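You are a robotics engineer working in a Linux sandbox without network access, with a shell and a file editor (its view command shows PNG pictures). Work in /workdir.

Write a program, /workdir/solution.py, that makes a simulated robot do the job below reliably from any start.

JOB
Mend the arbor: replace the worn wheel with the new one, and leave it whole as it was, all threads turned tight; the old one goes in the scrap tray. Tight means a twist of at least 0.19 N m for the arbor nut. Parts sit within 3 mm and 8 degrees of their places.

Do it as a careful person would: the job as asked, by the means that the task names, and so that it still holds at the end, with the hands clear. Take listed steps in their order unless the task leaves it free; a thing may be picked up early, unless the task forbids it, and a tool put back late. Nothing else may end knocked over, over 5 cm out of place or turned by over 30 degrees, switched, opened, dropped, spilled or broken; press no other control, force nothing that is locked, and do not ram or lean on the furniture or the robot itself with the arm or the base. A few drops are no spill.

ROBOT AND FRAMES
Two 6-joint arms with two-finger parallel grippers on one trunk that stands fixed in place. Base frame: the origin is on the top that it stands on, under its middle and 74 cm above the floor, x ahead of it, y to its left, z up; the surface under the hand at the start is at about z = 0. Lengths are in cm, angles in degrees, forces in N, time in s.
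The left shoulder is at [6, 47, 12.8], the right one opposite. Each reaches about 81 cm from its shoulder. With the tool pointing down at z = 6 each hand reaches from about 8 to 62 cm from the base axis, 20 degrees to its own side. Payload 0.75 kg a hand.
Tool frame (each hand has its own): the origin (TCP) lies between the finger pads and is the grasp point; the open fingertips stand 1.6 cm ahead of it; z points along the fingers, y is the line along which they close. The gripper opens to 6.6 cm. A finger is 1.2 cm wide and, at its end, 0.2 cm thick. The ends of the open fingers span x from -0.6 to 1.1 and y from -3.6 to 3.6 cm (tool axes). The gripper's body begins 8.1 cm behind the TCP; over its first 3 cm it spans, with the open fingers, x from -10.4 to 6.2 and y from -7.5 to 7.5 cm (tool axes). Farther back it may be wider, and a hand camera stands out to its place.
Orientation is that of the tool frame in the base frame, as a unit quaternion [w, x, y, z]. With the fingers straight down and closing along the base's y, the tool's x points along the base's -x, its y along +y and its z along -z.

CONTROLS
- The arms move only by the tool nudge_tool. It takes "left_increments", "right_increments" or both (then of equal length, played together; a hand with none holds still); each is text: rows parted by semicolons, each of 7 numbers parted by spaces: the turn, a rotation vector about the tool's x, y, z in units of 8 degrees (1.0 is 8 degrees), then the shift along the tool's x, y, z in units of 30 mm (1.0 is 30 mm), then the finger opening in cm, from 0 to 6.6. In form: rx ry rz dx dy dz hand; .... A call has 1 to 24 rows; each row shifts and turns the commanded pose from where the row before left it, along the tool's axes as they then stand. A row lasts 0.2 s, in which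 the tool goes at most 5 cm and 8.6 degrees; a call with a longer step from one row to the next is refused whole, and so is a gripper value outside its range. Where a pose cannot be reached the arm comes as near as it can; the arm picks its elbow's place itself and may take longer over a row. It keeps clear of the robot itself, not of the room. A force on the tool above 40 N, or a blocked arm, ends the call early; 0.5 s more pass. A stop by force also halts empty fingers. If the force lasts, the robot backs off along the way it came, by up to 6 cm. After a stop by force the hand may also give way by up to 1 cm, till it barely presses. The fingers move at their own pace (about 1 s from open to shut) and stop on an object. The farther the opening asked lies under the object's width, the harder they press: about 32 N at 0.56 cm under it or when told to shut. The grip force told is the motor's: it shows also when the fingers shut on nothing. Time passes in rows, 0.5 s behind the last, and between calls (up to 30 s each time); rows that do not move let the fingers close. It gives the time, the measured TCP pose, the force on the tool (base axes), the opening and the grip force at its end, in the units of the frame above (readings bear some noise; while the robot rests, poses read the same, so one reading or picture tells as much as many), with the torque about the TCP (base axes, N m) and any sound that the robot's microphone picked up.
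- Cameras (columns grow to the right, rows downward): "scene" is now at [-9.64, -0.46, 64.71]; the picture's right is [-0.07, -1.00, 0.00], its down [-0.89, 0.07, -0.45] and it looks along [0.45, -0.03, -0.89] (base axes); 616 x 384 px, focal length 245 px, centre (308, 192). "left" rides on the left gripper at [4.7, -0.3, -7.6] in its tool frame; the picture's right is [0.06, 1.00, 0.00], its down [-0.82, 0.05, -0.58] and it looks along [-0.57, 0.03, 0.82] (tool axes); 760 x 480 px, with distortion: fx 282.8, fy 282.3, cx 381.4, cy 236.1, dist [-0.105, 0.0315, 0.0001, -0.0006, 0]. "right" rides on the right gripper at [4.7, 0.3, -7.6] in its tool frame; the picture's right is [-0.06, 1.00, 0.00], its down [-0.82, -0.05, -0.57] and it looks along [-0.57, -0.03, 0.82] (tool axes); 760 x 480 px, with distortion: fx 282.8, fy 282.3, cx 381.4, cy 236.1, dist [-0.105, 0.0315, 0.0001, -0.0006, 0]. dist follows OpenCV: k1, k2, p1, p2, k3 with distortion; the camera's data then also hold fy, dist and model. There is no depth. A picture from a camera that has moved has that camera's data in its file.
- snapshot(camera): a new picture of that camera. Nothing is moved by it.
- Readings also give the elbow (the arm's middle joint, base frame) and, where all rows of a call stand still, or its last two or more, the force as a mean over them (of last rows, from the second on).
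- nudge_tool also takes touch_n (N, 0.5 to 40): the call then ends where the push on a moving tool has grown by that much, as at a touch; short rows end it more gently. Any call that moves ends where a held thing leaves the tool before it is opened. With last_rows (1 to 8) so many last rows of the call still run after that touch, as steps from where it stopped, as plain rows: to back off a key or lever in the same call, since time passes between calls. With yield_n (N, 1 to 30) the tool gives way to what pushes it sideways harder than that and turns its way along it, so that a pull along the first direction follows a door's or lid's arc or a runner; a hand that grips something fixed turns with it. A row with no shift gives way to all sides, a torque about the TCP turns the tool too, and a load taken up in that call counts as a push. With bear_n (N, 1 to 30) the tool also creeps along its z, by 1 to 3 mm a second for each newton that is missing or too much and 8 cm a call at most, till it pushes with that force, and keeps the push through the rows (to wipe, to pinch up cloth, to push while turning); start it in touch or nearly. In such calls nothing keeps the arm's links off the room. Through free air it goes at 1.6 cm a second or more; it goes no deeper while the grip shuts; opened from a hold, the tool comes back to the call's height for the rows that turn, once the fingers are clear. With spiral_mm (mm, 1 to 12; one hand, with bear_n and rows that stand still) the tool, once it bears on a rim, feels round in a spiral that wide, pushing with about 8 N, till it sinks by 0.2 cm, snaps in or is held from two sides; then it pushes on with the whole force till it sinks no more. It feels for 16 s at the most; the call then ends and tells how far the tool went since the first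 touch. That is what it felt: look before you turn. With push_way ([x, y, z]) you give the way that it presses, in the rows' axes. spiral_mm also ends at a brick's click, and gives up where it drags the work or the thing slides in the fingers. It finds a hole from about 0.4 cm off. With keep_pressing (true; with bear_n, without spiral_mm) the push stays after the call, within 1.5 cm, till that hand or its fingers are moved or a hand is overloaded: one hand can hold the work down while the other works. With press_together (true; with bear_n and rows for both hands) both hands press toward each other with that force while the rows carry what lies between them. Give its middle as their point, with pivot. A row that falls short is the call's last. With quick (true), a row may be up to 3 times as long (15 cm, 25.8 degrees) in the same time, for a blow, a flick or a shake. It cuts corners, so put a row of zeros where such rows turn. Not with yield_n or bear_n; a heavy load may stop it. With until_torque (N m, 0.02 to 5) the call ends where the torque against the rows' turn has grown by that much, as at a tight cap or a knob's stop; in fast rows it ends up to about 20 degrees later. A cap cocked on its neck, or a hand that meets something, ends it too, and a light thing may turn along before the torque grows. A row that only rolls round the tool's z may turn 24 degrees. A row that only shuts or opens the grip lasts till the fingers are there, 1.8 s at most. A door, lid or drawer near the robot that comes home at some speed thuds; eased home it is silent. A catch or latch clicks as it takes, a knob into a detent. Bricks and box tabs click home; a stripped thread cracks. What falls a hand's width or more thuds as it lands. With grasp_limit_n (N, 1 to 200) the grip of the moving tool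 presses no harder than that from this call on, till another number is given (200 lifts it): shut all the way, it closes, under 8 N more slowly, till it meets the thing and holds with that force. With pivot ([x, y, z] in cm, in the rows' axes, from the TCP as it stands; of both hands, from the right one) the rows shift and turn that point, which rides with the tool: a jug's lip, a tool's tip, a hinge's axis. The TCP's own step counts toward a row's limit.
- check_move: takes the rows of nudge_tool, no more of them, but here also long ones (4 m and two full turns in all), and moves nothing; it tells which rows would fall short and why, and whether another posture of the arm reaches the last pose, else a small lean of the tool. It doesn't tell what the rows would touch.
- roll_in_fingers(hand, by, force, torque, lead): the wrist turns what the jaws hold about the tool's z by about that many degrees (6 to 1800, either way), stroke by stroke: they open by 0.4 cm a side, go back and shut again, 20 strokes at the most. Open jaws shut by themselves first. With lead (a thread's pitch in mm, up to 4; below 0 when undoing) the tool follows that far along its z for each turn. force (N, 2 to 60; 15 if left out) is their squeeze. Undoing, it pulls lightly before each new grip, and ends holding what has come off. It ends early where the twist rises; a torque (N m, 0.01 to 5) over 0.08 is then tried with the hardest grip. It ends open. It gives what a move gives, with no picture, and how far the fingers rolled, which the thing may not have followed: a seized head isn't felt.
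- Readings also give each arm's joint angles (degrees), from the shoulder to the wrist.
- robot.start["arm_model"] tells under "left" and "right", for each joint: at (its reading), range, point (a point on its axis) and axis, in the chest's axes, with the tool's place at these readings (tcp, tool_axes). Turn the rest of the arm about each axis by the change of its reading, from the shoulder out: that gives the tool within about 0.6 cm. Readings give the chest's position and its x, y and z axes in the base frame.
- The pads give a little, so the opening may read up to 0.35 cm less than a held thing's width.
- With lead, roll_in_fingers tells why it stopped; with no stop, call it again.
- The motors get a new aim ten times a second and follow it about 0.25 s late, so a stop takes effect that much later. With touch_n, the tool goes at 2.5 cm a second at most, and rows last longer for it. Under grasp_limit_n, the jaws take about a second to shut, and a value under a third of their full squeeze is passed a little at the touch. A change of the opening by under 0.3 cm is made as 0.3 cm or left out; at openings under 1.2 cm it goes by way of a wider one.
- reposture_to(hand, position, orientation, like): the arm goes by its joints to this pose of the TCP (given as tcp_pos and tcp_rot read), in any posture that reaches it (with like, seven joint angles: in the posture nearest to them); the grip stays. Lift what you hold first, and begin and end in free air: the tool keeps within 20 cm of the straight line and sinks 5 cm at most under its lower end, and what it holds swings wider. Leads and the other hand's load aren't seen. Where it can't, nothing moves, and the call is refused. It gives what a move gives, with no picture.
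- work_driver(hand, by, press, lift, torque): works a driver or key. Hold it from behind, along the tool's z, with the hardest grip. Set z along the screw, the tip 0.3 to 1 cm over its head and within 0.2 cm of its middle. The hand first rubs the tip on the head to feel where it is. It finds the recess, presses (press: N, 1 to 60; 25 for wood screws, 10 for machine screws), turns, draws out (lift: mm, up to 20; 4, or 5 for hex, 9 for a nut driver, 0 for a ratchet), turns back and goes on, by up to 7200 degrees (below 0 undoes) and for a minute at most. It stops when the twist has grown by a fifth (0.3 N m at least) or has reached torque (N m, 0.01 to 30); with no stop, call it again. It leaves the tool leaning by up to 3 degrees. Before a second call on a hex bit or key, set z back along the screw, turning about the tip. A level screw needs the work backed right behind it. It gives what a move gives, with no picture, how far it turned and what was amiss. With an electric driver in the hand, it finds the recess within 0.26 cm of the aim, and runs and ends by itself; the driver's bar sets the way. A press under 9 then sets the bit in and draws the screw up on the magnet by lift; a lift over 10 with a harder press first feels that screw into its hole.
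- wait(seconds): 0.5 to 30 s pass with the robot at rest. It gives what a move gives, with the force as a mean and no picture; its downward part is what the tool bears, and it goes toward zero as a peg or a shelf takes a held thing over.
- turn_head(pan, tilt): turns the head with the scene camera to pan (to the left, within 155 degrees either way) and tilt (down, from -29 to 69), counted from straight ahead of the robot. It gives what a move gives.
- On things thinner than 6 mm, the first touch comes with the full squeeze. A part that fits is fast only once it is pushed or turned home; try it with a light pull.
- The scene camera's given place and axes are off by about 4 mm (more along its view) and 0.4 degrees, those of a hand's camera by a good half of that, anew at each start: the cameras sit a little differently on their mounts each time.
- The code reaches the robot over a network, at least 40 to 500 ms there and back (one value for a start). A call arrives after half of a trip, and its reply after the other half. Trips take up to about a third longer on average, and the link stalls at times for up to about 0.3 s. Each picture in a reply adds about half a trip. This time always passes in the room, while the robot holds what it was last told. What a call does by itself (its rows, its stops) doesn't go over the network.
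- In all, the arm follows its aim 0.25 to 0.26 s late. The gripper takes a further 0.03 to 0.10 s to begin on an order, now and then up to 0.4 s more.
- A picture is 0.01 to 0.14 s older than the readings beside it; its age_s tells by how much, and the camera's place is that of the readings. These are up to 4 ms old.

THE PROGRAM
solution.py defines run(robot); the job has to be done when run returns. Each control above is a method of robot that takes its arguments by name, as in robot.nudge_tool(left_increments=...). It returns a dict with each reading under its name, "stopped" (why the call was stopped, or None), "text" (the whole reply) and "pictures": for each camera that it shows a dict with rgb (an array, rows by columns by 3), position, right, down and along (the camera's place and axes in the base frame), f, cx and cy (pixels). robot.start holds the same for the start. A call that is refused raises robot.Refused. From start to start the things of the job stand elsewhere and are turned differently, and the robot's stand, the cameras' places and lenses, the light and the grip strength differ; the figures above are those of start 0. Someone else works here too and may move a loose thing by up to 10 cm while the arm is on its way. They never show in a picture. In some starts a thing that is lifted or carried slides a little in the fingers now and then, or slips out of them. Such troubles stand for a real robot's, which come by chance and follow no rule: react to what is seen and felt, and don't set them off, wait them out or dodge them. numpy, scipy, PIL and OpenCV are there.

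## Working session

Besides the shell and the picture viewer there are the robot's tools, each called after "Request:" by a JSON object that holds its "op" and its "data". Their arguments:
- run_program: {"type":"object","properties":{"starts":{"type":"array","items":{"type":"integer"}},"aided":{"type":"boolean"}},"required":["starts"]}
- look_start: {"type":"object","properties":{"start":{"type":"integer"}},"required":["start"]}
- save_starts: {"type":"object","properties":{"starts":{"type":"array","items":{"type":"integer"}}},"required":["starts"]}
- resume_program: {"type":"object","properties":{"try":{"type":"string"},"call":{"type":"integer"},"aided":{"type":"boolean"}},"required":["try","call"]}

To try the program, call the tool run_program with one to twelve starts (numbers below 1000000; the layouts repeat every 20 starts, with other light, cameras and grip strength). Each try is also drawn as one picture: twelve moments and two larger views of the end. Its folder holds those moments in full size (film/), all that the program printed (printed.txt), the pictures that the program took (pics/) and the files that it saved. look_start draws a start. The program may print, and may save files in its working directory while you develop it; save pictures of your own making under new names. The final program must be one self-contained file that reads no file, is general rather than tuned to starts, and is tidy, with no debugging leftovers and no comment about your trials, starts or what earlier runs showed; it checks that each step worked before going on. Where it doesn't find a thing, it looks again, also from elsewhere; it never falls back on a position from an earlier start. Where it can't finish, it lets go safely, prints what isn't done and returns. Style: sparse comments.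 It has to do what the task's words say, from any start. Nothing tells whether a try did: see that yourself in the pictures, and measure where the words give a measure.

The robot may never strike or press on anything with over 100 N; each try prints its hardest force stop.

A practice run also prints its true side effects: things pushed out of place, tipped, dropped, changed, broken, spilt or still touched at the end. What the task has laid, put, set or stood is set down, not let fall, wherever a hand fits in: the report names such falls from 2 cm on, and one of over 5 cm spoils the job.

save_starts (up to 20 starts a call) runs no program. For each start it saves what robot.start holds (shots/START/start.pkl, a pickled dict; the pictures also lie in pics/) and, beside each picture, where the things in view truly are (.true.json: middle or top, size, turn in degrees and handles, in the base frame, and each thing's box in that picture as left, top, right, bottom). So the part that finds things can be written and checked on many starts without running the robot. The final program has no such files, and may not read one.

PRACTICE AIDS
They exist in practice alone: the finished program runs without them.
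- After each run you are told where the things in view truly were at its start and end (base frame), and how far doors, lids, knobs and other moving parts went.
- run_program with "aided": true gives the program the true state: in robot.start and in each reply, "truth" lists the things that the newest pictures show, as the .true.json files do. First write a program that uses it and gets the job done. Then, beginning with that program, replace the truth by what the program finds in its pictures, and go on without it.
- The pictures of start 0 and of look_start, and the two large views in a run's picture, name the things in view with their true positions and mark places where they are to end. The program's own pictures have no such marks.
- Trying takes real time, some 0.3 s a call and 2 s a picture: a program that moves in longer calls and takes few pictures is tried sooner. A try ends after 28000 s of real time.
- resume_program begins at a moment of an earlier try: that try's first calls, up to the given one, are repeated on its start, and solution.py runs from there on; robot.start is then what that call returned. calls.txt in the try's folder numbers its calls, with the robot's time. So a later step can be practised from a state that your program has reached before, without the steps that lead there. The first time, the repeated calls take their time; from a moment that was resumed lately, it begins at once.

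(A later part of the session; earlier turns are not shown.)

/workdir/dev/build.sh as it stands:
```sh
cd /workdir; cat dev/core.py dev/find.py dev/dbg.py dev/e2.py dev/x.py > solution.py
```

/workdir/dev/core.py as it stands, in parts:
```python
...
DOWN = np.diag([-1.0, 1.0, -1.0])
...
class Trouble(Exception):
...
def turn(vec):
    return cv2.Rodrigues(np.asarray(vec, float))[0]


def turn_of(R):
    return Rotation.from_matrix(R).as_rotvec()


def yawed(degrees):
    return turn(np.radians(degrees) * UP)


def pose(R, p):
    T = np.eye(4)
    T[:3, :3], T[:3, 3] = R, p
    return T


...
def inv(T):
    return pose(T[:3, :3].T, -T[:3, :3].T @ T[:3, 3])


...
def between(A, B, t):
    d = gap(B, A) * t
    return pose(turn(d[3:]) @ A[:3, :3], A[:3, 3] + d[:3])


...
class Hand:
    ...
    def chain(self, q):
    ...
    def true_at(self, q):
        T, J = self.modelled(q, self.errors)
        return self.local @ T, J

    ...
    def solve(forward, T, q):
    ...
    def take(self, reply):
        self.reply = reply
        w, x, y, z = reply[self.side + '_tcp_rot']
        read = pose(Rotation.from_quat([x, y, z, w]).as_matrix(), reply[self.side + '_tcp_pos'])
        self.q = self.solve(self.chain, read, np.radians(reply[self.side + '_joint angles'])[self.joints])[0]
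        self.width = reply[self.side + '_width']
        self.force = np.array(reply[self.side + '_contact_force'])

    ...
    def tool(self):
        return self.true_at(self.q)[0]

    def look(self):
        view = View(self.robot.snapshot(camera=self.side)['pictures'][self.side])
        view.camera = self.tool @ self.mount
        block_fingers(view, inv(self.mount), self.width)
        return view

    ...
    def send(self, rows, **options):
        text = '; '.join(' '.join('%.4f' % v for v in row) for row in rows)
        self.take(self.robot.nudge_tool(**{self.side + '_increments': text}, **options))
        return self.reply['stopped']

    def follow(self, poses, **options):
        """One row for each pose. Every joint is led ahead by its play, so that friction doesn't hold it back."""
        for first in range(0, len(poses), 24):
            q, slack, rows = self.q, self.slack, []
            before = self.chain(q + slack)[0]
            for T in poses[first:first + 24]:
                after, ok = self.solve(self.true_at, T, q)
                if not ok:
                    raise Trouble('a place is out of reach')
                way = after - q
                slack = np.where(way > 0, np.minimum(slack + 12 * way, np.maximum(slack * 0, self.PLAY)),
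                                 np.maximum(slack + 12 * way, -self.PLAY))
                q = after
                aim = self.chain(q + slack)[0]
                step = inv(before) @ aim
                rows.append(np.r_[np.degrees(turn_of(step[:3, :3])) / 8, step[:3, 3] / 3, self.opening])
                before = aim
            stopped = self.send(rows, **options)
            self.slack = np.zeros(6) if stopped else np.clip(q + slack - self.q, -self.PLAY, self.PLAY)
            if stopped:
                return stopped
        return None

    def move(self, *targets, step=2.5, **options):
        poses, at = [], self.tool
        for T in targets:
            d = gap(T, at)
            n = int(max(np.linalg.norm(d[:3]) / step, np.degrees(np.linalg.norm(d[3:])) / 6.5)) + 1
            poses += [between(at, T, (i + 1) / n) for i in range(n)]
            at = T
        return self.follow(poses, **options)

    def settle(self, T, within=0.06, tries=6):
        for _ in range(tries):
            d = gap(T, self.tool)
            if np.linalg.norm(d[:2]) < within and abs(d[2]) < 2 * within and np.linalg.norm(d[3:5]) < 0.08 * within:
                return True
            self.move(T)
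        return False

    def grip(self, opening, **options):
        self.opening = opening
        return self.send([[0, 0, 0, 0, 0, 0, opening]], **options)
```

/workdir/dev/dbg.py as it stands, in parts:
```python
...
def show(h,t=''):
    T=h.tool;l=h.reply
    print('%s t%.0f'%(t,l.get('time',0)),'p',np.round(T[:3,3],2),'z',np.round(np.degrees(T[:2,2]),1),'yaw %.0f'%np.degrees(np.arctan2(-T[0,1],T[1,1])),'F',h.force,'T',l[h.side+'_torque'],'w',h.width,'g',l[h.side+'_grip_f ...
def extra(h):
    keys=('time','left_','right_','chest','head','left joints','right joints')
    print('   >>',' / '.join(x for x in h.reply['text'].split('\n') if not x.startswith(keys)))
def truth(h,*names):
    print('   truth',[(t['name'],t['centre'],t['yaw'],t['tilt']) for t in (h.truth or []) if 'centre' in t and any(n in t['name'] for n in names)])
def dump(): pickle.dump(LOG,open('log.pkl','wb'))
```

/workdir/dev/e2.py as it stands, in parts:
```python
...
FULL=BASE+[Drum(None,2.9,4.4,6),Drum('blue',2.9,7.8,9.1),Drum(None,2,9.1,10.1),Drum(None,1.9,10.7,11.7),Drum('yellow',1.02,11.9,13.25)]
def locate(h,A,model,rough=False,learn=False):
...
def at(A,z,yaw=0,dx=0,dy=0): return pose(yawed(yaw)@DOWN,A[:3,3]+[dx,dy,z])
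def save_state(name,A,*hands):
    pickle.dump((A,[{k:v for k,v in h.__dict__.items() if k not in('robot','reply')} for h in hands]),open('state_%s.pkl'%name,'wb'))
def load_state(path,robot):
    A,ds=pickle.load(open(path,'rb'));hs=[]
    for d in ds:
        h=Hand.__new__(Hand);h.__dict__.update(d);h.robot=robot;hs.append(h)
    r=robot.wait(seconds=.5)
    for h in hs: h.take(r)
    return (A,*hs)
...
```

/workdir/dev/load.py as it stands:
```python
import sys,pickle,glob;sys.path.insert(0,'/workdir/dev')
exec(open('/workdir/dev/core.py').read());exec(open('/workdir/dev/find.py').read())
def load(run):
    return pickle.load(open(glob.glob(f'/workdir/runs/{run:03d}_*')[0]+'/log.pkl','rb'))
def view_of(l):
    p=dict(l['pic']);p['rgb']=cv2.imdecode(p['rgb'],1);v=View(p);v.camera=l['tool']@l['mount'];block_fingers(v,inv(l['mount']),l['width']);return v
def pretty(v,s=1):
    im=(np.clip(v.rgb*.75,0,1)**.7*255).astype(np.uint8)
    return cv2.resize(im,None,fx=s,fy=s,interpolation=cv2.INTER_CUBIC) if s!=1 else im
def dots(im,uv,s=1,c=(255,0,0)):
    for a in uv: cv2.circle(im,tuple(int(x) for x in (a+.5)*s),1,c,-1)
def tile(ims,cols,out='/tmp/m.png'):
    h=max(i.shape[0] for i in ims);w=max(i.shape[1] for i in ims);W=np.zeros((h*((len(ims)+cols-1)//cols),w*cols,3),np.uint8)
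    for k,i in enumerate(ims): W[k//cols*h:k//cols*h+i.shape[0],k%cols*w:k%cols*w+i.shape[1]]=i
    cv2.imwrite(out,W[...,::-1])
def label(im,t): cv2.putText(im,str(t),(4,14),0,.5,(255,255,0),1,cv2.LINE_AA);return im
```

View /tmp/m.png

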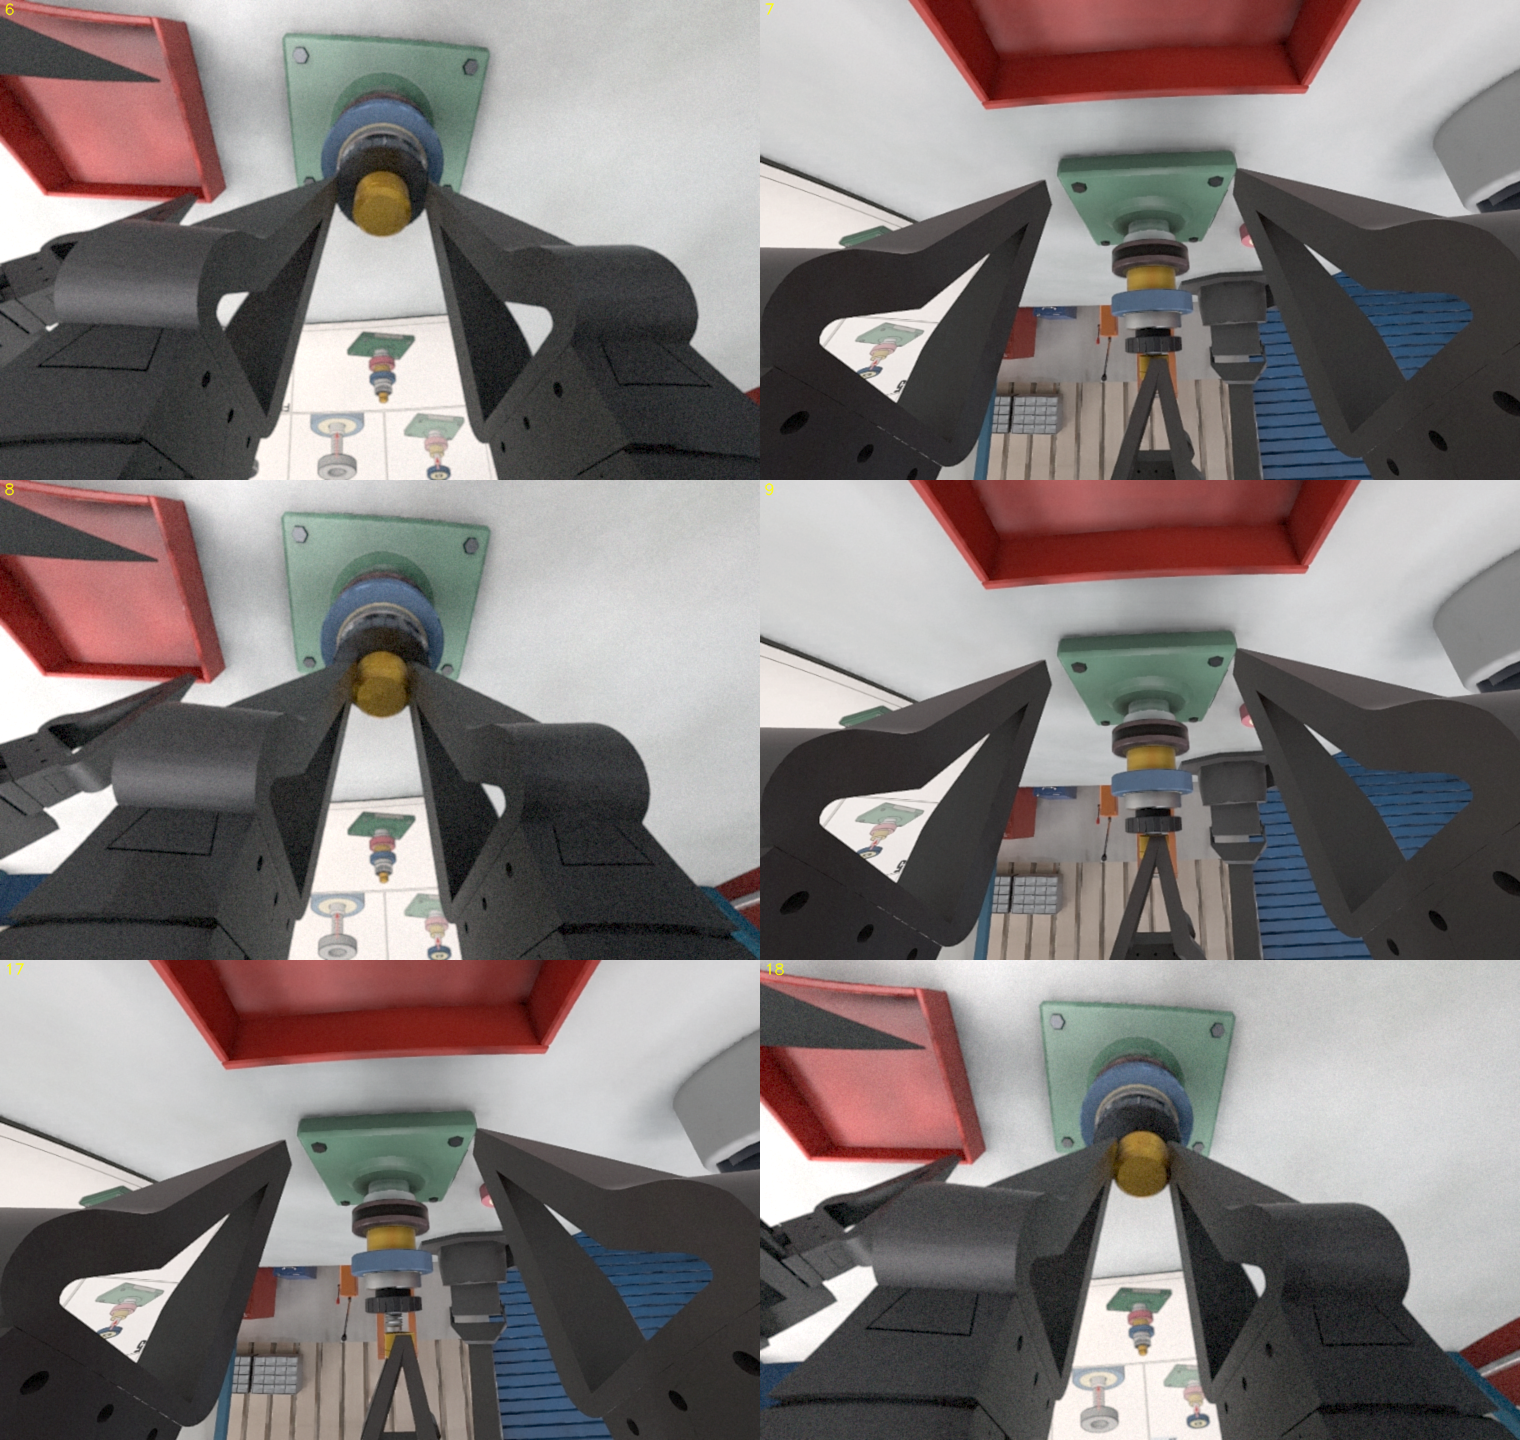

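View /workdir/start0/pics/000_scene.png

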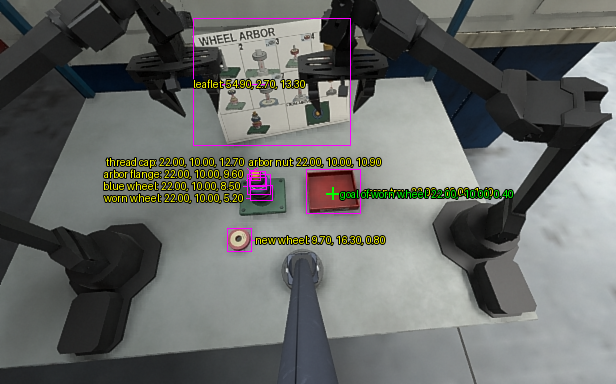

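```bash
cd /workdir; tail -3 runs/006_start0/calls.txt | cut -c1-200; cat > dev/x.py <<'E'
def run(robot):
    A,L,R=load_state('/workdir/runs/006_start0/state_a.pkl',robot)
    L.move(at(A,18),at(A,18,0,0,16),at(A,4,0,0,16));show(L,'over');L.look();truth(L,'cap')
    print(L.move(at(A,1.0,0,0,16),step=.2,touch_n=4));show(L,'touch');extra(L);L.look();truth(L,'cap')
    L.send([[0,0,0,0,0,0,0]]);show(L,'still')
    L.grip(3.4);show(L,'open');L.look();truth(L,'cap')
    L.move(at(A,5,0,0,16),step=1);L.opening=5;L.move(at(A,17,0,0,16),at(A,17));L.look();truth(L,'cap')
    M=FULL[:-1]
    locate(L,A,M);L.move(at(A,14));locate(L,A,M);L.settle(at(A,14));L.move(at(A,12),step=.5);L.settle(at(A,12));show(L);locate(L,A,M);R.look();truth(R,'nut')
    save_state('b',A,L,R)
    for by in (-60,-120,-360):
        L.take(robot.roll_in_fingers(hand='left',by=by,lead=-1.75,force=20));show(L,'roll');extra(L);L.look();R.look();truth(R,'nut')
    dump()
E
sh dev/build.sh
```

```text
35 26.6 s nudge_tool
36 26.6 s snapshot
37 26.8 s snapshot
```

Request:
{"op": "resume_program", "data": {"try": "006_start0", "call": 37, "aided": true}}

```text
start 0: the program ran to its end; ended at 160 s after 36 calls; force stops 0; side effects: none; picture: runs/007_start0/film.png
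truly, at the start (base frame, cm): new wheel middle [9.7, 16.3, 0.8], turned 22.0 degrees; blue wheel middle [22.0, 10.0, 8.5], turned -90.0 degrees; arbor flange middle [22.0, 10.0, 9.6], turned -90.0 degrees; arbor nut middle [22.0, 10.0, 10.9], turned -90.0 degrees; thread cap middle [22.0, 10.0, 12.7], turned -90.0 degrees; worn wheel middle [22.0, 10.0, 5.2], turned -90.0 degrees; scrap tray top [22.0, -10.0, 0.4], turned -90.0 degrees; scrap tray middle [22.0, -10.0, 1.4], turned -90.0 degrees; leaflet middle [54.9, 2.7, 13.3], turned -80.0 degrees
truly, at the end (base frame, cm): arbor flange middle [22.0, 10.0, 3.9], turned -90.0 degrees; new wheel middle [9.7, 16.3, 0.8], turned 22.0 degrees; wheel spacer middle [22.0, 10.0, 6.9], turned -90.0 degrees; blue wheel middle [22.0, 10.0, 8.5], turned -90.0 degrees; arbor flange middle [22.0, 10.0, 9.6], turned -90.0 degrees; arbor nut middle [22.0, 10.0, 11.2], turned 55.0 degrees; thread cap middle [21.8, 26.0, 0.8], turned -90.0 degrees; worn wheel middle [22.0, 10.0, 5.2], turned -90.0 degrees; scrap tray middle [22.0, -10.0, 1.4], turned -90.0 degrees; leaflet middle [54.9, 2.7, 13.3], turned -80.0 degrees
over t32 p [22.51 25.74  4.92] z [ 0.1 -2. ] yaw -0 F [1.3 0.2 2. ] T [0.14, 0.02, 0.01] w 1.89 g 24.4 stop: None | 
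   truth [('thread cap', [21.9, 25.2, 3.8], -90.0, 3)]
stopped in row 18 (left hand): the force on the tool changed by as much as was asked; the commanded pose now lies on the row's line, as far along as the tool got
touch t36 p [22.58 26.27  1.92] z [-0.2 -0.9] yaw 0 F [ 0.8 -1.4  3.8] T [-0.1, -0.01, 0.07] w 1.89 g 24.9 stop: stopped in row 18 (left hand): the force on the tool changed by as much as was asked; the commanded pose now lies on the row's line, as far along as the tool got | 
   >> stopped in row 18 (left hand): the force on the tool changed by as much as was asked; the commanded pose now lies on the row's line, as far along as the tool got
   truth [('thread cap', [22.0, 25.8, 0.8], -90.0, 1)]
still t37 p [22.44 26.44  1.91] z [-0.5 -0.2] yaw 0 F [-1.4  0.9 -1. ] T [-0.13, -0.12, -0.05] w 1.89 g 25.4 stop: None | 
open t38 p [22.42 26.45  1.91] z [-0.5 -0.2] yaw 0 F [-0.8  2.2  0.8] T [-0.03, 0.02, 0.0] w 3.38 g 0.1 stop: None | 
   truth [('thread cap', [21.8, 26.0, 0.8], -90.0, 0)]
   truth [('thread cap', [21.8, 26.0, 0.8], -90.0, 0)]
  loc 0.93 175 [-0.04 -0.01  0.02] [-0.08  0.17 -0.06]
  loc 0.89 143 [ 0.09  0.01 -0.01] [0.09 0.08 0.1 ]
 t54 p [22.59 10.42 12.02] z [ 0.2 -0. ] yaw -0 F [-1.2  3.8 -1.1] T [-0.02, -0.08, -0.01] w 4.99 g 0.0 stop: None | 
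  loc 0.83 110 [-0.03  0.02 -0.01] [-0.04 -0.18 -0.03]
   truth [('arbor nut', [22.0, 10.0, 10.9], -90.0, 0)]
roll t69 p [22.59 10.18 12.08] z [ 0.  -0.6] yaw 61 F [-0.9  1.9 -0.6] T [0.0, 0.0, -0.04] w 5.75 g 0.0 stop: None | 
   >> fingers rolled: -60.0 / strokes: 2
   truth [('arbor nut', [22.0, 10.0, 10.9], -48.0, 0)]
roll t93 p [22.59 10.43 12.05] z [-0.1 -0.1] yaw 60 F [ 0.5 -1.3  0.6] T [0.06, 0.01, 0.0] w 6.6 g 0.1 stop: None | 
   >> fingers rolled: -120.0 / strokes: 2
   truth [('arbor nut', [22.0, 10.0, 11.0], 71.0, 0)]
roll t160 p [22.76 10.56 12.82] z [-0.3  0.1] yaw 44 F [-0.4 -0.7 -1.9] T [0.05, 0.02, 0.01] w 6.6 g 0.1 stop: None | 
   >> fingers rolled: -360.0 / strokes: 4
   truth [('arbor nut', [22.0, 10.0, 11.2], 55.0, 0)]
```

```bash
cd /workdir; cat > /tmp/v.py <<'E'
exec(open('/workdir/dev/load.py').read())
L=load(7)
print([(i,l['side']) for i,l in enumerate(L)])
ims=[label(pretty(view_of(L[i])),i) for i in (3,5,6,7,len(L)-2,len(L)-1)]
tile(ims,2)
import pickle
s=pickle.load(open('/workdir/shots/0/start.pkl','rb'))
print(s['arm_model']['left']['range'])
for l in L: print(np.round(np.degrees(l['q']),0))
E
python3 /tmp/v.py
```

```text
[(0, 'left'), (1, 'left'), (2, 'left'), (3, 'left'), (4, 'left'), (5, 'left'), (6, 'left'), (7, 'right'), (8, 'left'), (9, 'right'), (10, 'left'), (11, 'right'), (12, 'left'), (13, 'right')]
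[[-175.0, 175.0], [-104.0, 70.0], [0.0, 0.0], [2.0, 178.0], [-175.0, 175.0], [-105.0, 126.0], [-175.0, 175.0]]
[ 54.  -5. 133.  -3.  50.  50.]
[ 54.  -0. 136.  -4.  45.  50.]
[ 54.  -0. 136.  -4.  45.  51.]
[68. 11. 88. -5. 82. 65.]
[68. 11. 88. -5. 82. 65.]
[68. 11. 93. -5. 76. 65.]
[68. 12. 95. -5. 72. 65.]
[ 63.  12. 112.  34.  28. -53.]
[ 68.  12.  95.  -5.  72. 126.]
[ 63.  12. 112.  34.  28. -53.]
[ 68.  12.  95.  -5.  73. 125.]
[ 63.  12. 112.  34.  28. -53.]
[ 68.  12.  94.  -5.  74. 108.]
[ 63.  12. 112.  34.  28. -53.]
```

View /tmp/m.png

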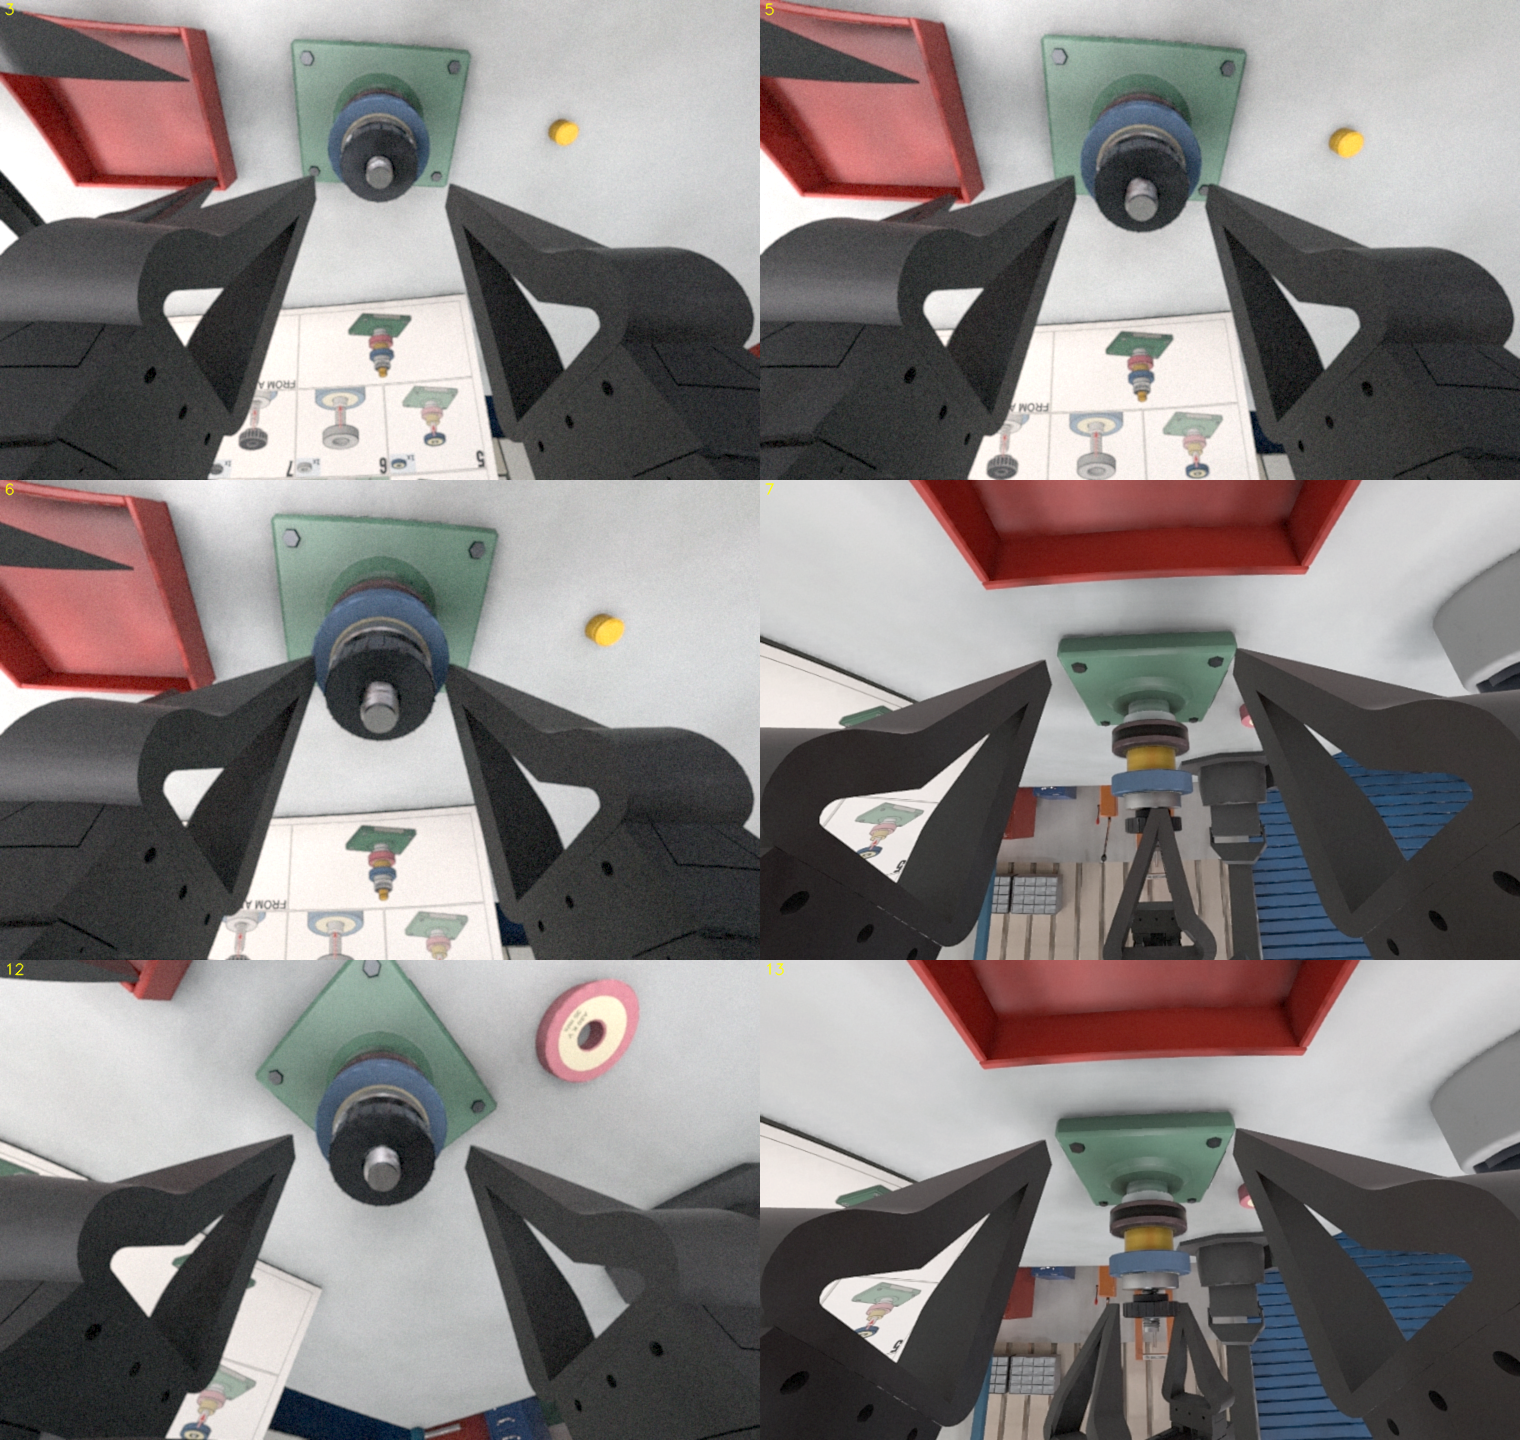

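```bash
cd /workdir; grep -n roll runs/007_start0/calls.txt | head -3; cat > dev/x.py <<'E'
def run(robot):
    A,L,R=load_state('/workdir/runs/007_start0/state_b.pkl',robot)
    z=12.0
    for k in range(8):
        L.opening=5.0
        L.move(at(A,z,-90));L.settle(at(A,z,-90));show(L,'back')
        L.grip(0,grasp_limit_n=25);show(L,'grip')
        for y in (-60,0,90):
            L.move(at(A,z+(y+90)/360*.2,y));show(L,' roll')
        z+=.1
        L.grip(5.0)
        R.look();truth(R,'nut')
    dump()
E
sh dev/build.sh
```

```text
65:65 68.6 s roll_in_fingers
68:68 93.4 s roll_in_fingers
71:71 160.0 s roll_in_fingers
```

Request:
{"op": "resume_program", "data": {"try": "007_start0", "call": 64, "aided": true}}

```text
start 0: the program crashed; ended at 99 s after 29 calls; force stops 1, the hardest at 54 N; side effects: ws nut is still touched; picture: runs/008_start0/film.png
truly, at the start (base frame, cm): new wheel middle [9.7, 16.3, 0.8], turned 22.0 degrees; blue wheel middle [22.0, 10.0, 8.5], turned -90.0 degrees; arbor flange middle [22.0, 10.0, 9.6], turned -90.0 degrees; arbor nut middle [22.0, 10.0, 10.9], turned -90.0 degrees; thread cap middle [22.0, 10.0, 12.7], turned -90.0 degrees; worn wheel middle [22.0, 10.0, 5.2], turned -90.0 degrees; scrap tray top [22.0, -10.0, 0.4], turned -90.0 degrees; scrap tray middle [22.0, -10.0, 1.4], turned -90.0 degrees; leaflet middle [54.9, 2.7, 13.3], turned -80.0 degrees
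truly, at the end (base frame, cm): arbor flange middle [22.0, 10.0, 3.9], turned -89.0 degrees; new wheel middle [9.7, 16.3, 0.8], turned 22.0 degrees; wheel spacer middle [22.0, 10.0, 6.9], turned -89.0 degrees; blue wheel middle [22.0, 10.0, 8.5], turned -89.0 degrees; arbor flange middle [22.1, 10.0, 9.6], turned -85.0 degrees; arbor nut middle [22.0, 10.0, 11.0], turned 96.0 degrees; thread cap middle [21.8, 26.0, 0.8], turned -90.0 degrees; worn wheel middle [22.0, 10.0, 5.2], turned -89.0 degrees; scrap tray top [22.0, -10.0, 0.4], turned -90.0 degrees; scrap tray middle [22.0, -10.0, 1.4], turned -90.0 degrees; leaflet middle [54.9, 2.7, 13.3], turned -80.0 degrees
back t63 p [23.06 10.62 11.99] z [0.3 0.1] yaw -89 F [11.9 18.9  2. ] T [-1.94, 1.45, 1.01] w 4.99 g 0.0 stop: None | 
grip t65 p [22.62 10.55 12.01] z [-0.   0.4] yaw -89 F [12.8 14.5  2.5] T [-0.87, 1.53, 1.13] w 3.56 g 24.5 stop: None | 
 roll t66 p [22.59 10.36 11.98] z [1.1 0.3] yaw -68 F [16.2  7.7 10.1] T [0.12, 0.63, -0.07] w 3.61 g 26.5 stop: None | 
 roll t69 p [22.38 10.38 11.97] z [ 0.8 -0. ] yaw -0 F [15.6  5.4  6.9] T [0.26, -0.29, -0.09] w 3.56 g 24.4 stop: None | 
 roll t73 p [22.54  9.34 12.  ] z [ 0.5 -1.7] yaw 88 F [21.  -7.5 -1. ] T [-0.04, 0.11, -0.27] w 3.27 g 22.2 stop: None | 
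   truth [('arbor nut', [22.0, 10.0, 11.0], 60.0, 0)]
back t87 p [23.03 10.55 12.07] z [ 0.3 -0.1] yaw -89 F [12.9 -3.6 -5.1] T [-0.43, 0.62, 0.66] w 4.97 g 0.1 stop: None | 
grip t88 p [22.6  10.58 12.11] z [-0.2  0.1] yaw -89 F [12.1 -1.7  1.1] T [-0.14, 0.87, 0.85] w 3.56 g 24.9 stop: None | 
 roll t90 p [22.55 10.44 12.16] z [1.1 0.5] yaw -66 F [ 3.9 17.5  0.6] T [-0.14, -0.01, -0.18] w 3.56 g 24.5 stop: None | 
 roll t92 p [22.44 10.38 12.18] z [0.8 0.3] yaw 0 F [9.3 3.7 1.2] T [0.4, -0.14, -0.05] w 3.56 g 24.4 stop: None | 
 roll t96 p [22.56 10.22 12.22] z [-0.1 -0.5] yaw 90 F [10.6  1.3  0.1] T [0.23, -0.42, -0.11] w 3.56 g 24.1 stop: None | 
   truth [('arbor nut', [22.0, 10.0, 11.0], 82.0, 0)]
Traceback (most recent call last):
  File "solution.py", line 552, in run
    L.move(at(A,z,-90));L.settle(at(A,z,-90));show(L,'back')
    ~~~~~~^^^^^^^^^^^^^
  File "solution.py", line 446, in move
    return self.follow(poses, **options)
           ~~~~~~~~~~~^^^^^^^^^^^^^^^^^^
  File "solution.py", line 433, in follow
    stopped = self.send(rows, **options)
  File "solution.py", line 413, in send
    self.take(self.robot.nudge_tool(**{self.side + '_increments': text}, **options))
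              ~~~~~~~~~~~~~~~~~~~~~^^^^^^^^^^^^^^^^^^^^^^^^^^^^^^^^^^^^^^^^^^^^^^^^
Refused: row 1 steps farther than a row can; nothing moved
```

View /workdir/runs/008_start0/film.png

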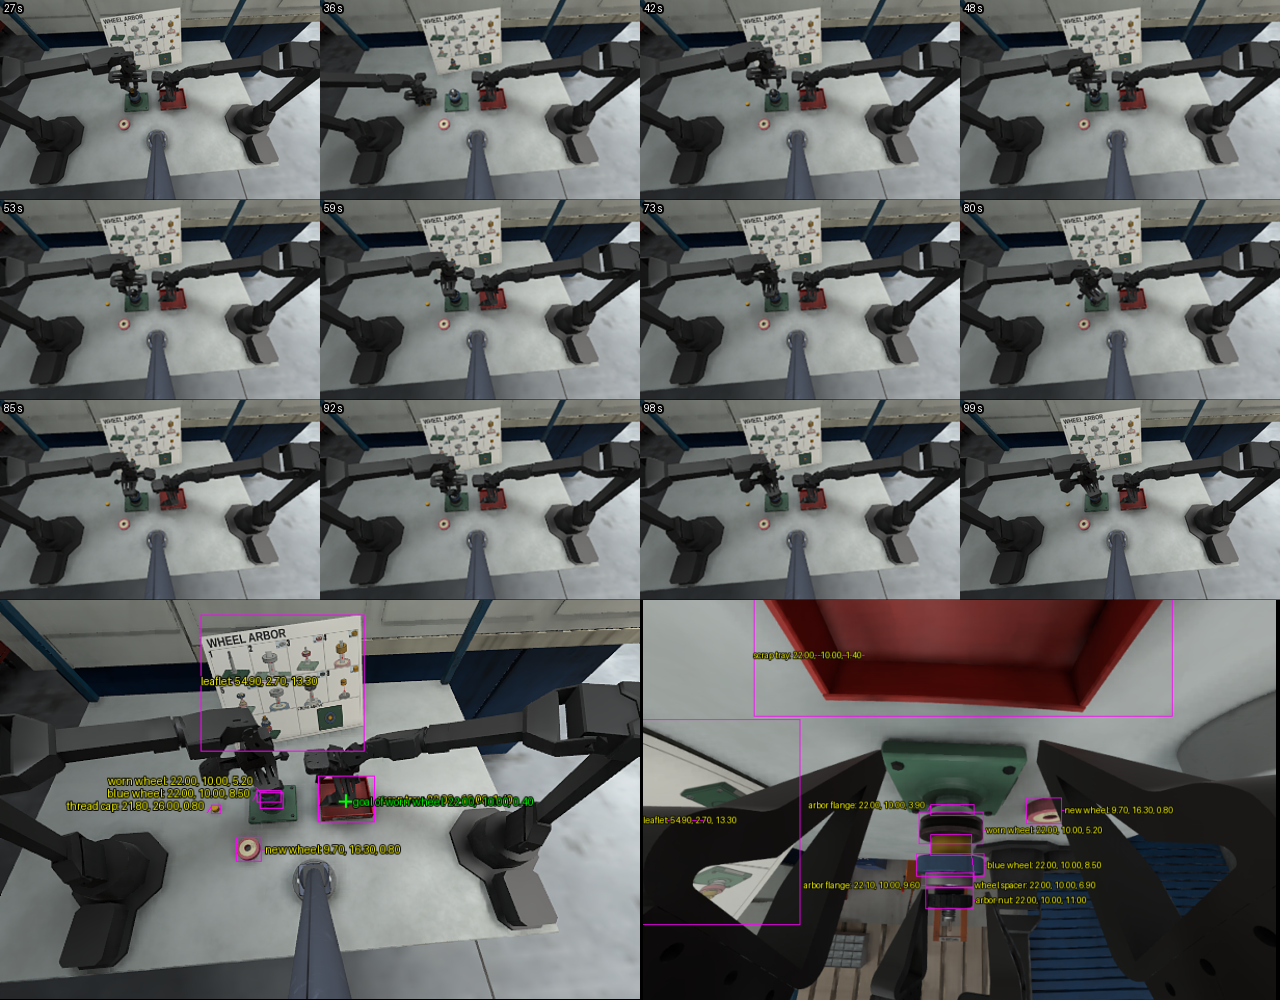

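```bash
cd /workdir; cat > dev/x.py <<'E'
def sweep(L,A,z0,y0,z1,y1,**o):
    n=int(abs(y1-y0)/7.6)+1
    return L.follow([at(A,z0+(z1-z0)*(i+1)/n,y0+(y1-y0)*(i+1)/n) for i in range(n)],**o)
def run(robot):
    A,L,R=load_state('/workdir/runs/007_start0/state_b.pkl',robot)
    R.move(pose(turn(np.radians([40,0,0]))@yawed(90)@DOWN,A[:3,3]+[0,-21,9]))
    z=12.0;y=0
    for k in range(8):
        L.opening=5.0
        sweep(L,A,z,y,z,-90);show(L,'back');L.settle(at(A,z,-90));show(L,'back')
        L.grip(0,grasp_limit_n=25);show(L,'grip')
        sweep(L,A,z,-90,z+.1,90);y=90;show(L,' roll');extra(L)
        z+=.1
        L.grip(5.0)
        R.look();truth(R,'nut')
    save_state('c',A,L,R)
    dump()
E
sh dev/build.sh
```

```text
(no output)
```

Request:
{"op": "resume_program", "data": {"try": "007_start0", "call": 64, "aided": true}}

```text
start 0: the program crashed; ended at 95 s after 24 calls; force stops 0; side effects: ws nut is still touched; picture: runs/009_start0/film.png
truly, at the start (base frame, cm): new wheel middle [9.7, 16.3, 0.8], turned 22.0 degrees; blue wheel middle [22.0, 10.0, 8.5], turned -90.0 degrees; arbor flange middle [22.0, 10.0, 9.6], turned -90.0 degrees; arbor nut middle [22.0, 10.0, 10.9], turned -90.0 degrees; thread cap middle [22.0, 10.0, 12.7], turned -90.0 degrees; worn wheel middle [22.0, 10.0, 5.2], turned -90.0 degrees; scrap tray top [22.0, -10.0, 0.4], turned -90.0 degrees; scrap tray middle [22.0, -10.0, 1.4], turned -90.0 degrees; leaflet middle [54.9, 2.7, 13.3], turned -80.0 degrees
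truly, at the end (base frame, cm): arbor flange middle [22.0, 10.0, 3.9], turned -90.0 degrees; new wheel middle [9.7, 16.3, 0.8], turned 22.0 degrees; wheel spacer middle [22.0, 10.0, 6.9], turned -90.0 degrees; blue wheel middle [22.0, 10.0, 8.5], turned -90.0 degrees; arbor flange middle [21.9, 10.0, 9.6], turned -90.0 degrees; arbor nut middle [22.0, 10.0, 11.1], turned -91.0 degrees; thread cap middle [21.8, 26.0, 0.8], turned -90.0 degrees; worn wheel middle [22.0, 10.0, 5.2], turned -90.0 degrees; scrap tray top [22.0, -10.0, 0.4], turned -90.0 degrees; scrap tray middle [22.0, -10.0, 1.4], turned -90.0 degrees; leaflet middle [54.9, 2.7, 13.3], turned -80.0 degrees
.99 g 0.1 stop: None | 
back t63 p [22.61 10.38 11.91] z [-0.2  0. ] yaw -90 F [ 3.  -8.3 -2.1] T [-0.16, -0.12, -0.03] w 4.99 g 0.0 stop: None | 
grip t65 p [22.54 10.51 11.95] z [-0.4 -0. ] yaw -90 F [ 3.3 -8.3  0.8] T [0.2, -0.03, -0.01] w 3.56 g 25.3 stop: None | 
 roll t70 p [22.57 10.29 12.04] z [-0.1  0. ] yaw 90 F [-0.6 -1.6  0.8] T [-0.13, 0.15, -0.02] w 3.56 g 25.5 stop: None | 
   >> 
   truth [('arbor nut', [22.0, 10.0, 11.0], 88.0, 0)]
back t77 p [22.74 10.42 12.28] z [ 0.  -0.1] yaw -90 F [ 0.3  0.4 -0.7] T [0.13, 0.02, 0.02] w 4.97 g 0.1 stop: None | 
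back t79 p [22.58 10.42 12.1 ] z [-0.1  0. ] yaw -90 F [ 0.1 -3.2 -2. ] T [-0.02, -0.09, -0.03] w 4.97 g 0.0 stop: None | 
grip t80 p [22.56 10.26 12.11] z [-0.2 -0.5] yaw -90 F [ 0.3 -5.4  0.4] T [0.2, -0.21, 0.03] w 3.56 g 24.2 stop: None | 
 roll t86 p [22.56 10.49 12.21] z [-0.   0.4] yaw 90 F [-0.5  0.3  0.1] T [-0.25, 0.19, -0.04] w 3.56 g 23.3 stop: None | 
   >> 
   truth [('arbor nut', [22.0, 10.0, 11.1], -92.0, 0)]
back t92 p [22.77 10.58 12.13] z [0.3 0.6] yaw -90 F [ 1.6 -1.1  0. ] T [-0.09, -0.01, 0.03] w 4.97 g 0.1 stop: None | 
back t93 p [22.64 10.4  12.12] z [0.2 0.1] yaw -90 F [ 3.7 -7.5 -0.2] T [0.21, 0.03, 0.01] w 4.97 g 0.1 stop: None | 
grip t95 p [22.56 10.37 12.11] z [0.2 0.1] yaw -91 F [ 2.7 -5.1 -0.3] T [0.11, 0.02, 0.0] w 3.56 g 24.0 stop: None | 
Traceback (most recent call last):
  File "solution.py", line 558, in run
    sweep(L,A,z,-90,z+.1,90);y=90;show(L,' roll');extra(L)
    ~~~~~^^^^^^^^^^^^^^^^^^^
  File "solution.py", line 549, in sweep
    return L.follow([at(A,z0+(z1-z0)*(i+1)/n,y0+(y1-y0)*(i+1)/n) for i in range(n)],**o)
           ~~~~~~~~^^^^^^^^^^^^^^^^^^^^^^^^^^^^^^^^^^^^^^^^^^^^^^^^^^^^^^^^^^^^^^^^^^^^^
  File "solution.py", line 433, in follow
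    stopped = self.send(rows, **options)
  File "solution.py", line 413, in send
    self.take(self.robot.nudge_tool(**{self.side + '_increments': text}, **options))
              ~~~~~~~~~~~~~~~~~~~~~^^^^^^^^^^^^^^^^^^^^^^^^^^^^^^^^^^^^^^^^^^^^^^^^
Refused: row 1 steps farther than a row can; nothing moved
```

```bash
cd /workdir; python3 - <<'E'
s=open('dev/core.py').read()
a=s.index("    def follow(self, poses");b=s.index("    def move(self, *targets")
s=s[:a]+'''    def follow(self, poses, **options):
        """One row for each pose. Every joint is led ahead by its play, so that friction doesn't hold it back."""
        poses = list(poses)
        while poses:
            q, slack, rows = self.q, self.slack, []
            before = self.chain(q + slack)[0]
            while poses and len(rows) < 24:
                after, ok = self.solve(self.true_at, poses[0], q)
                if not ok:
                    raise Trouble('a place is out of reach')
                lead = np.clip(slack + 12 * (after - q), -self.PLAY, self.PLAY)
                aim = self.chain(after + lead)[0]
                step = inv(before) @ aim
                row = np.r_[np.degrees(turn_of(step[:3, :3])) / 8, step[:3, 3] / 3, self.opening]
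                if np.linalg.norm(row[:3]) > 1.06 or np.linalg.norm(row[3:6]) > 1.6:
                    poses.insert(0, between(self.true_at(q)[0], poses[0], 0.5))
                    continue
                q, slack, before = after, lead, aim
                rows.append(row)
                poses.pop(0)
            stopped = self.send(rows, **options)
            self.slack = np.zeros(6) if stopped else np.clip(q + slack - self.q, -self.PLAY, self.PLAY)
            if stopped:
                return stopped
        return None

'''+s[b:]
open('dev/core.py','w').write(s)
E
cat > dev/x.py <<'E'
def sweep(L,A,z0,y0,z1,y1,**o):
    n=int(abs(y1-y0)/7.6)+1
    return L.follow([at(A,z0+(z1-z0)*(i+1)/n,y0+(y1-y0)*(i+1)/n) for i in range(n)],**o)
def run(robot):
    A,L,R=load_state('/workdir/runs/007_start0/state_b.pkl',robot)
    R.move(pose(turn(np.radians([40,0,0]))@yawed(90)@DOWN,A[:3,3]+[0,-21,9]))
    z=12.0;y=0
    for k in range(30):
        L.opening=5.0
        sweep(L,A,z,y,z,-90);L.settle(at(A,z,-90),.1)
        L.grip(0,grasp_limit_n=25)
        sweep(L,A,z,-90,z+.1,90);y=90;show(L,' roll');z0=L.tool[2,3]
        z+=.1
        L.send([[0,0,0,0,0,-.15,0]]);show(L,' pull');extra(L)
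        if k%2: R.look();truth(R,'nut')
        if L.tool[2,3]-z0>.3: 
            L.send([[0,0,0,0,0,-.15,0]]);show(L,' pull');R.look();truth(R,'nut');L.look();break
        L.send([[0,0,0,0,0,.15,0]])
        L.grip(5.0)
    save_state('c',A,L,R)
    dump()
E
sh dev/build.sh
```

```text
(no output)
```

Request:
{"op": "resume_program", "data": {"try": "007_start0", "call": 64, "aided": true}}

```text
start 0: the program ran to its end; ended at 359 s after 156 calls; force stops 0; side effects: ws nut is still touched; picture: runs/010_start0/film.png
truly, at the start (base frame, cm): new wheel middle [9.7, 16.3, 0.8], turned 22.0 degrees; blue wheel middle [22.0, 10.0, 8.5], turned -90.0 degrees; arbor flange middle [22.0, 10.0, 9.6], turned -90.0 degrees; arbor nut middle [22.0, 10.0, 10.9], turned -90.0 degrees; thread cap middle [22.0, 10.0, 12.7], turned -90.0 degrees; worn wheel middle [22.0, 10.0, 5.2], turned -90.0 degrees; scrap tray top [22.0, -10.0, 0.4], turned -90.0 degrees; scrap tray middle [22.0, -10.0, 1.4], turned -90.0 degrees; leaflet middle [54.9, 2.7, 13.3], turned -80.0 degrees
truly, at the end (base frame, cm): arbor flange middle [22.0, 10.0, 3.9], turned -90.0 degrees; new wheel middle [9.7, 16.3, 0.8], turned 22.0 degrees; wheel spacer middle [22.0, 10.0, 6.9], turned -90.0 degrees; blue wheel middle [22.0, 10.0, 8.5], turned -90.0 degrees; arbor flange middle [21.9, 10.0, 9.6], turned -90.0 degrees; arbor nut middle [22.0, 10.1, 12.8], turned 91.0 degrees; thread cap middle [21.8, 26.0, 0.8], turned -90.0 degrees; worn wheel middle [22.0, 10.0, 5.2], turned -90.0 degrees; scrap tray top [22.0, -10.0, 0.4], turned -90.0 degrees; scrap tray middle [22.0, -10.0, 1.4], turned -90.0 degrees; leaflet middle [54.9, 2.7, 13.3], turned -80.0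 degrees
] T [-0.24, 0.03, 0.0] w 3.56 g 24.4 stop: None | 
   >> 
 roll t242 p [22.59 10.43 13.16] z [-0.1  0.1] yaw 90 F [ 1.1 -1.9 -0.9] T [-0.27, -0.03, -0.1] w 3.56 g 25.3 stop: None | 
 pull t243 p [22.59 10.45 13.21] z [-0.1  0.1] yaw 90 F [  0.    0.  -14.5] T [-0.12, -0.16, -0.06] w 3.56 g 25.1 stop: None | 
   >> 
   truth [('arbor nut', [22.0, 10.0, 12.0], -90.0, 0)]
 roll t257 p [22.62 10.44 13.28] z [-0.2  0. ] yaw 90 F [ 0.5 -3.1  0.1] T [-0.03, -0.09, -0.01] w 3.56 g 23.0 stop: None | 
 pull t258 p [22.59 10.5  13.37] z [-0.3  0.3] yaw 90 F [ 0.5 -3.4 -3.8] T [-0.12, -0.09, 0.0] w 3.56 g 22.6 stop: None | 
   >> 
 roll t273 p [22.59 10.45 13.4 ] z [-0.1  0.5] yaw 90 F [ 0.6 -3.  -0.8] T [-0.11, -0.08, -0.02] w 3.56 g 24.6 stop: None | 
 pull t274 p [22.56 10.53 13.46] z [-0.1  0.8] yaw 90 F [ 0.9 -2.7 -4.8] T [-0.2, -0.04, -0.04] w 3.56 g 24.5 stop: None | 
   >> 
   truth [('arbor nut', [22.0, 10.0, 12.1], -90.0, 1)]
 roll t288 p [22.59 10.37 13.49] z [0.2 0.2] yaw 90 F [ 2.6 -6.8  0.2] T [0.14, 0.01, 0.0] w 3.56 g 24.1 stop: None | 
 pull t289 p [22.58 10.38 13.64] z [0.  0.3] yaw 90 F [ 1.4 -5.2 -6.4] T [-0.17, -0.12, -0.04] w 3.56 g 23.7 stop: None | 
   >> 
 roll t306 p [22.59 10.34 13.59] z [-0.1 -0.1] yaw 90 F [ 1.2 -2.8 -4. ] T [0.02, -0.01, -0.04] w 3.56 g 22.9 stop: None | 
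 pull t307 p [22.62 10.36 13.83] z [-0.2  0.1] yaw 90 F [ 1.4 -1.6 -4.7] T [-0.15, -0.08, -0.03] w 3.56 g 22.8 stop: None | 
   >> 
   truth [('arbor nut', [22.0, 10.0, 12.5], -89.0, 1)]
 roll t322 p [22.59 10.47 13.71] z [-0.3  0.3] yaw 90 F [-0.7  0.8 -0.9] T [-0.19, -0.04, -0.03] w 3.56 g 25.0 stop: None | 
 pull t323 p [22.59 10.53 13.89] z [-0.5  0.6] yaw 90 F [-0.3 -0.9 -5.4] T [-0.18, -0.09, -0.03] w 3.56 g 24.7 stop: None | 
   >> 
 roll t341 p [22.6  10.43 13.84] z [-0.1  0.1] yaw 90 F [ 0.2 -1.2  0.1] T [-0.19, -0.06, -0.06] w 3.56 g 24.1 stop: None | 
 pull t342 p [22.59 10.44 14.06] z [-0.2  0.4] yaw 90 F [ 0.7 -2.1 -6.2] T [-0.2, -0.06, 0.01] w 3.56 g 24.6 stop: None | 
   >> 
   truth [('arbor nut', [22.0, 10.1, 12.3], -89.0, 2)]
 roll t358 p [22.62 10.32 13.81] z [ 0.1 -0.1] yaw 90 F [ 0.8 -4.5  0. ] T [-0.02, 0.03, -0.03] w 3.56 g 23.4 stop: None | 
 pull t358 p [22.64 10.33 14.11] z [-0.1  0.1] yaw 90 F [-0.2 -1.1 -4. ] T [-0.11, -0.07, -0.08] w 3.56 g 24.6 stop: None | 
   >> 
 pull t359 p [22.63 10.33 14.45] z [-0.1  0.1] yaw 90 F [ 1.4 -2.6 -6.3] T [-0.19, -0.03, -0.04] w 3.56 g 24.2 stop: None | 
   truth [('arbor nut', [22.0, 10.1, 12.7], 91.0, 1)]
```

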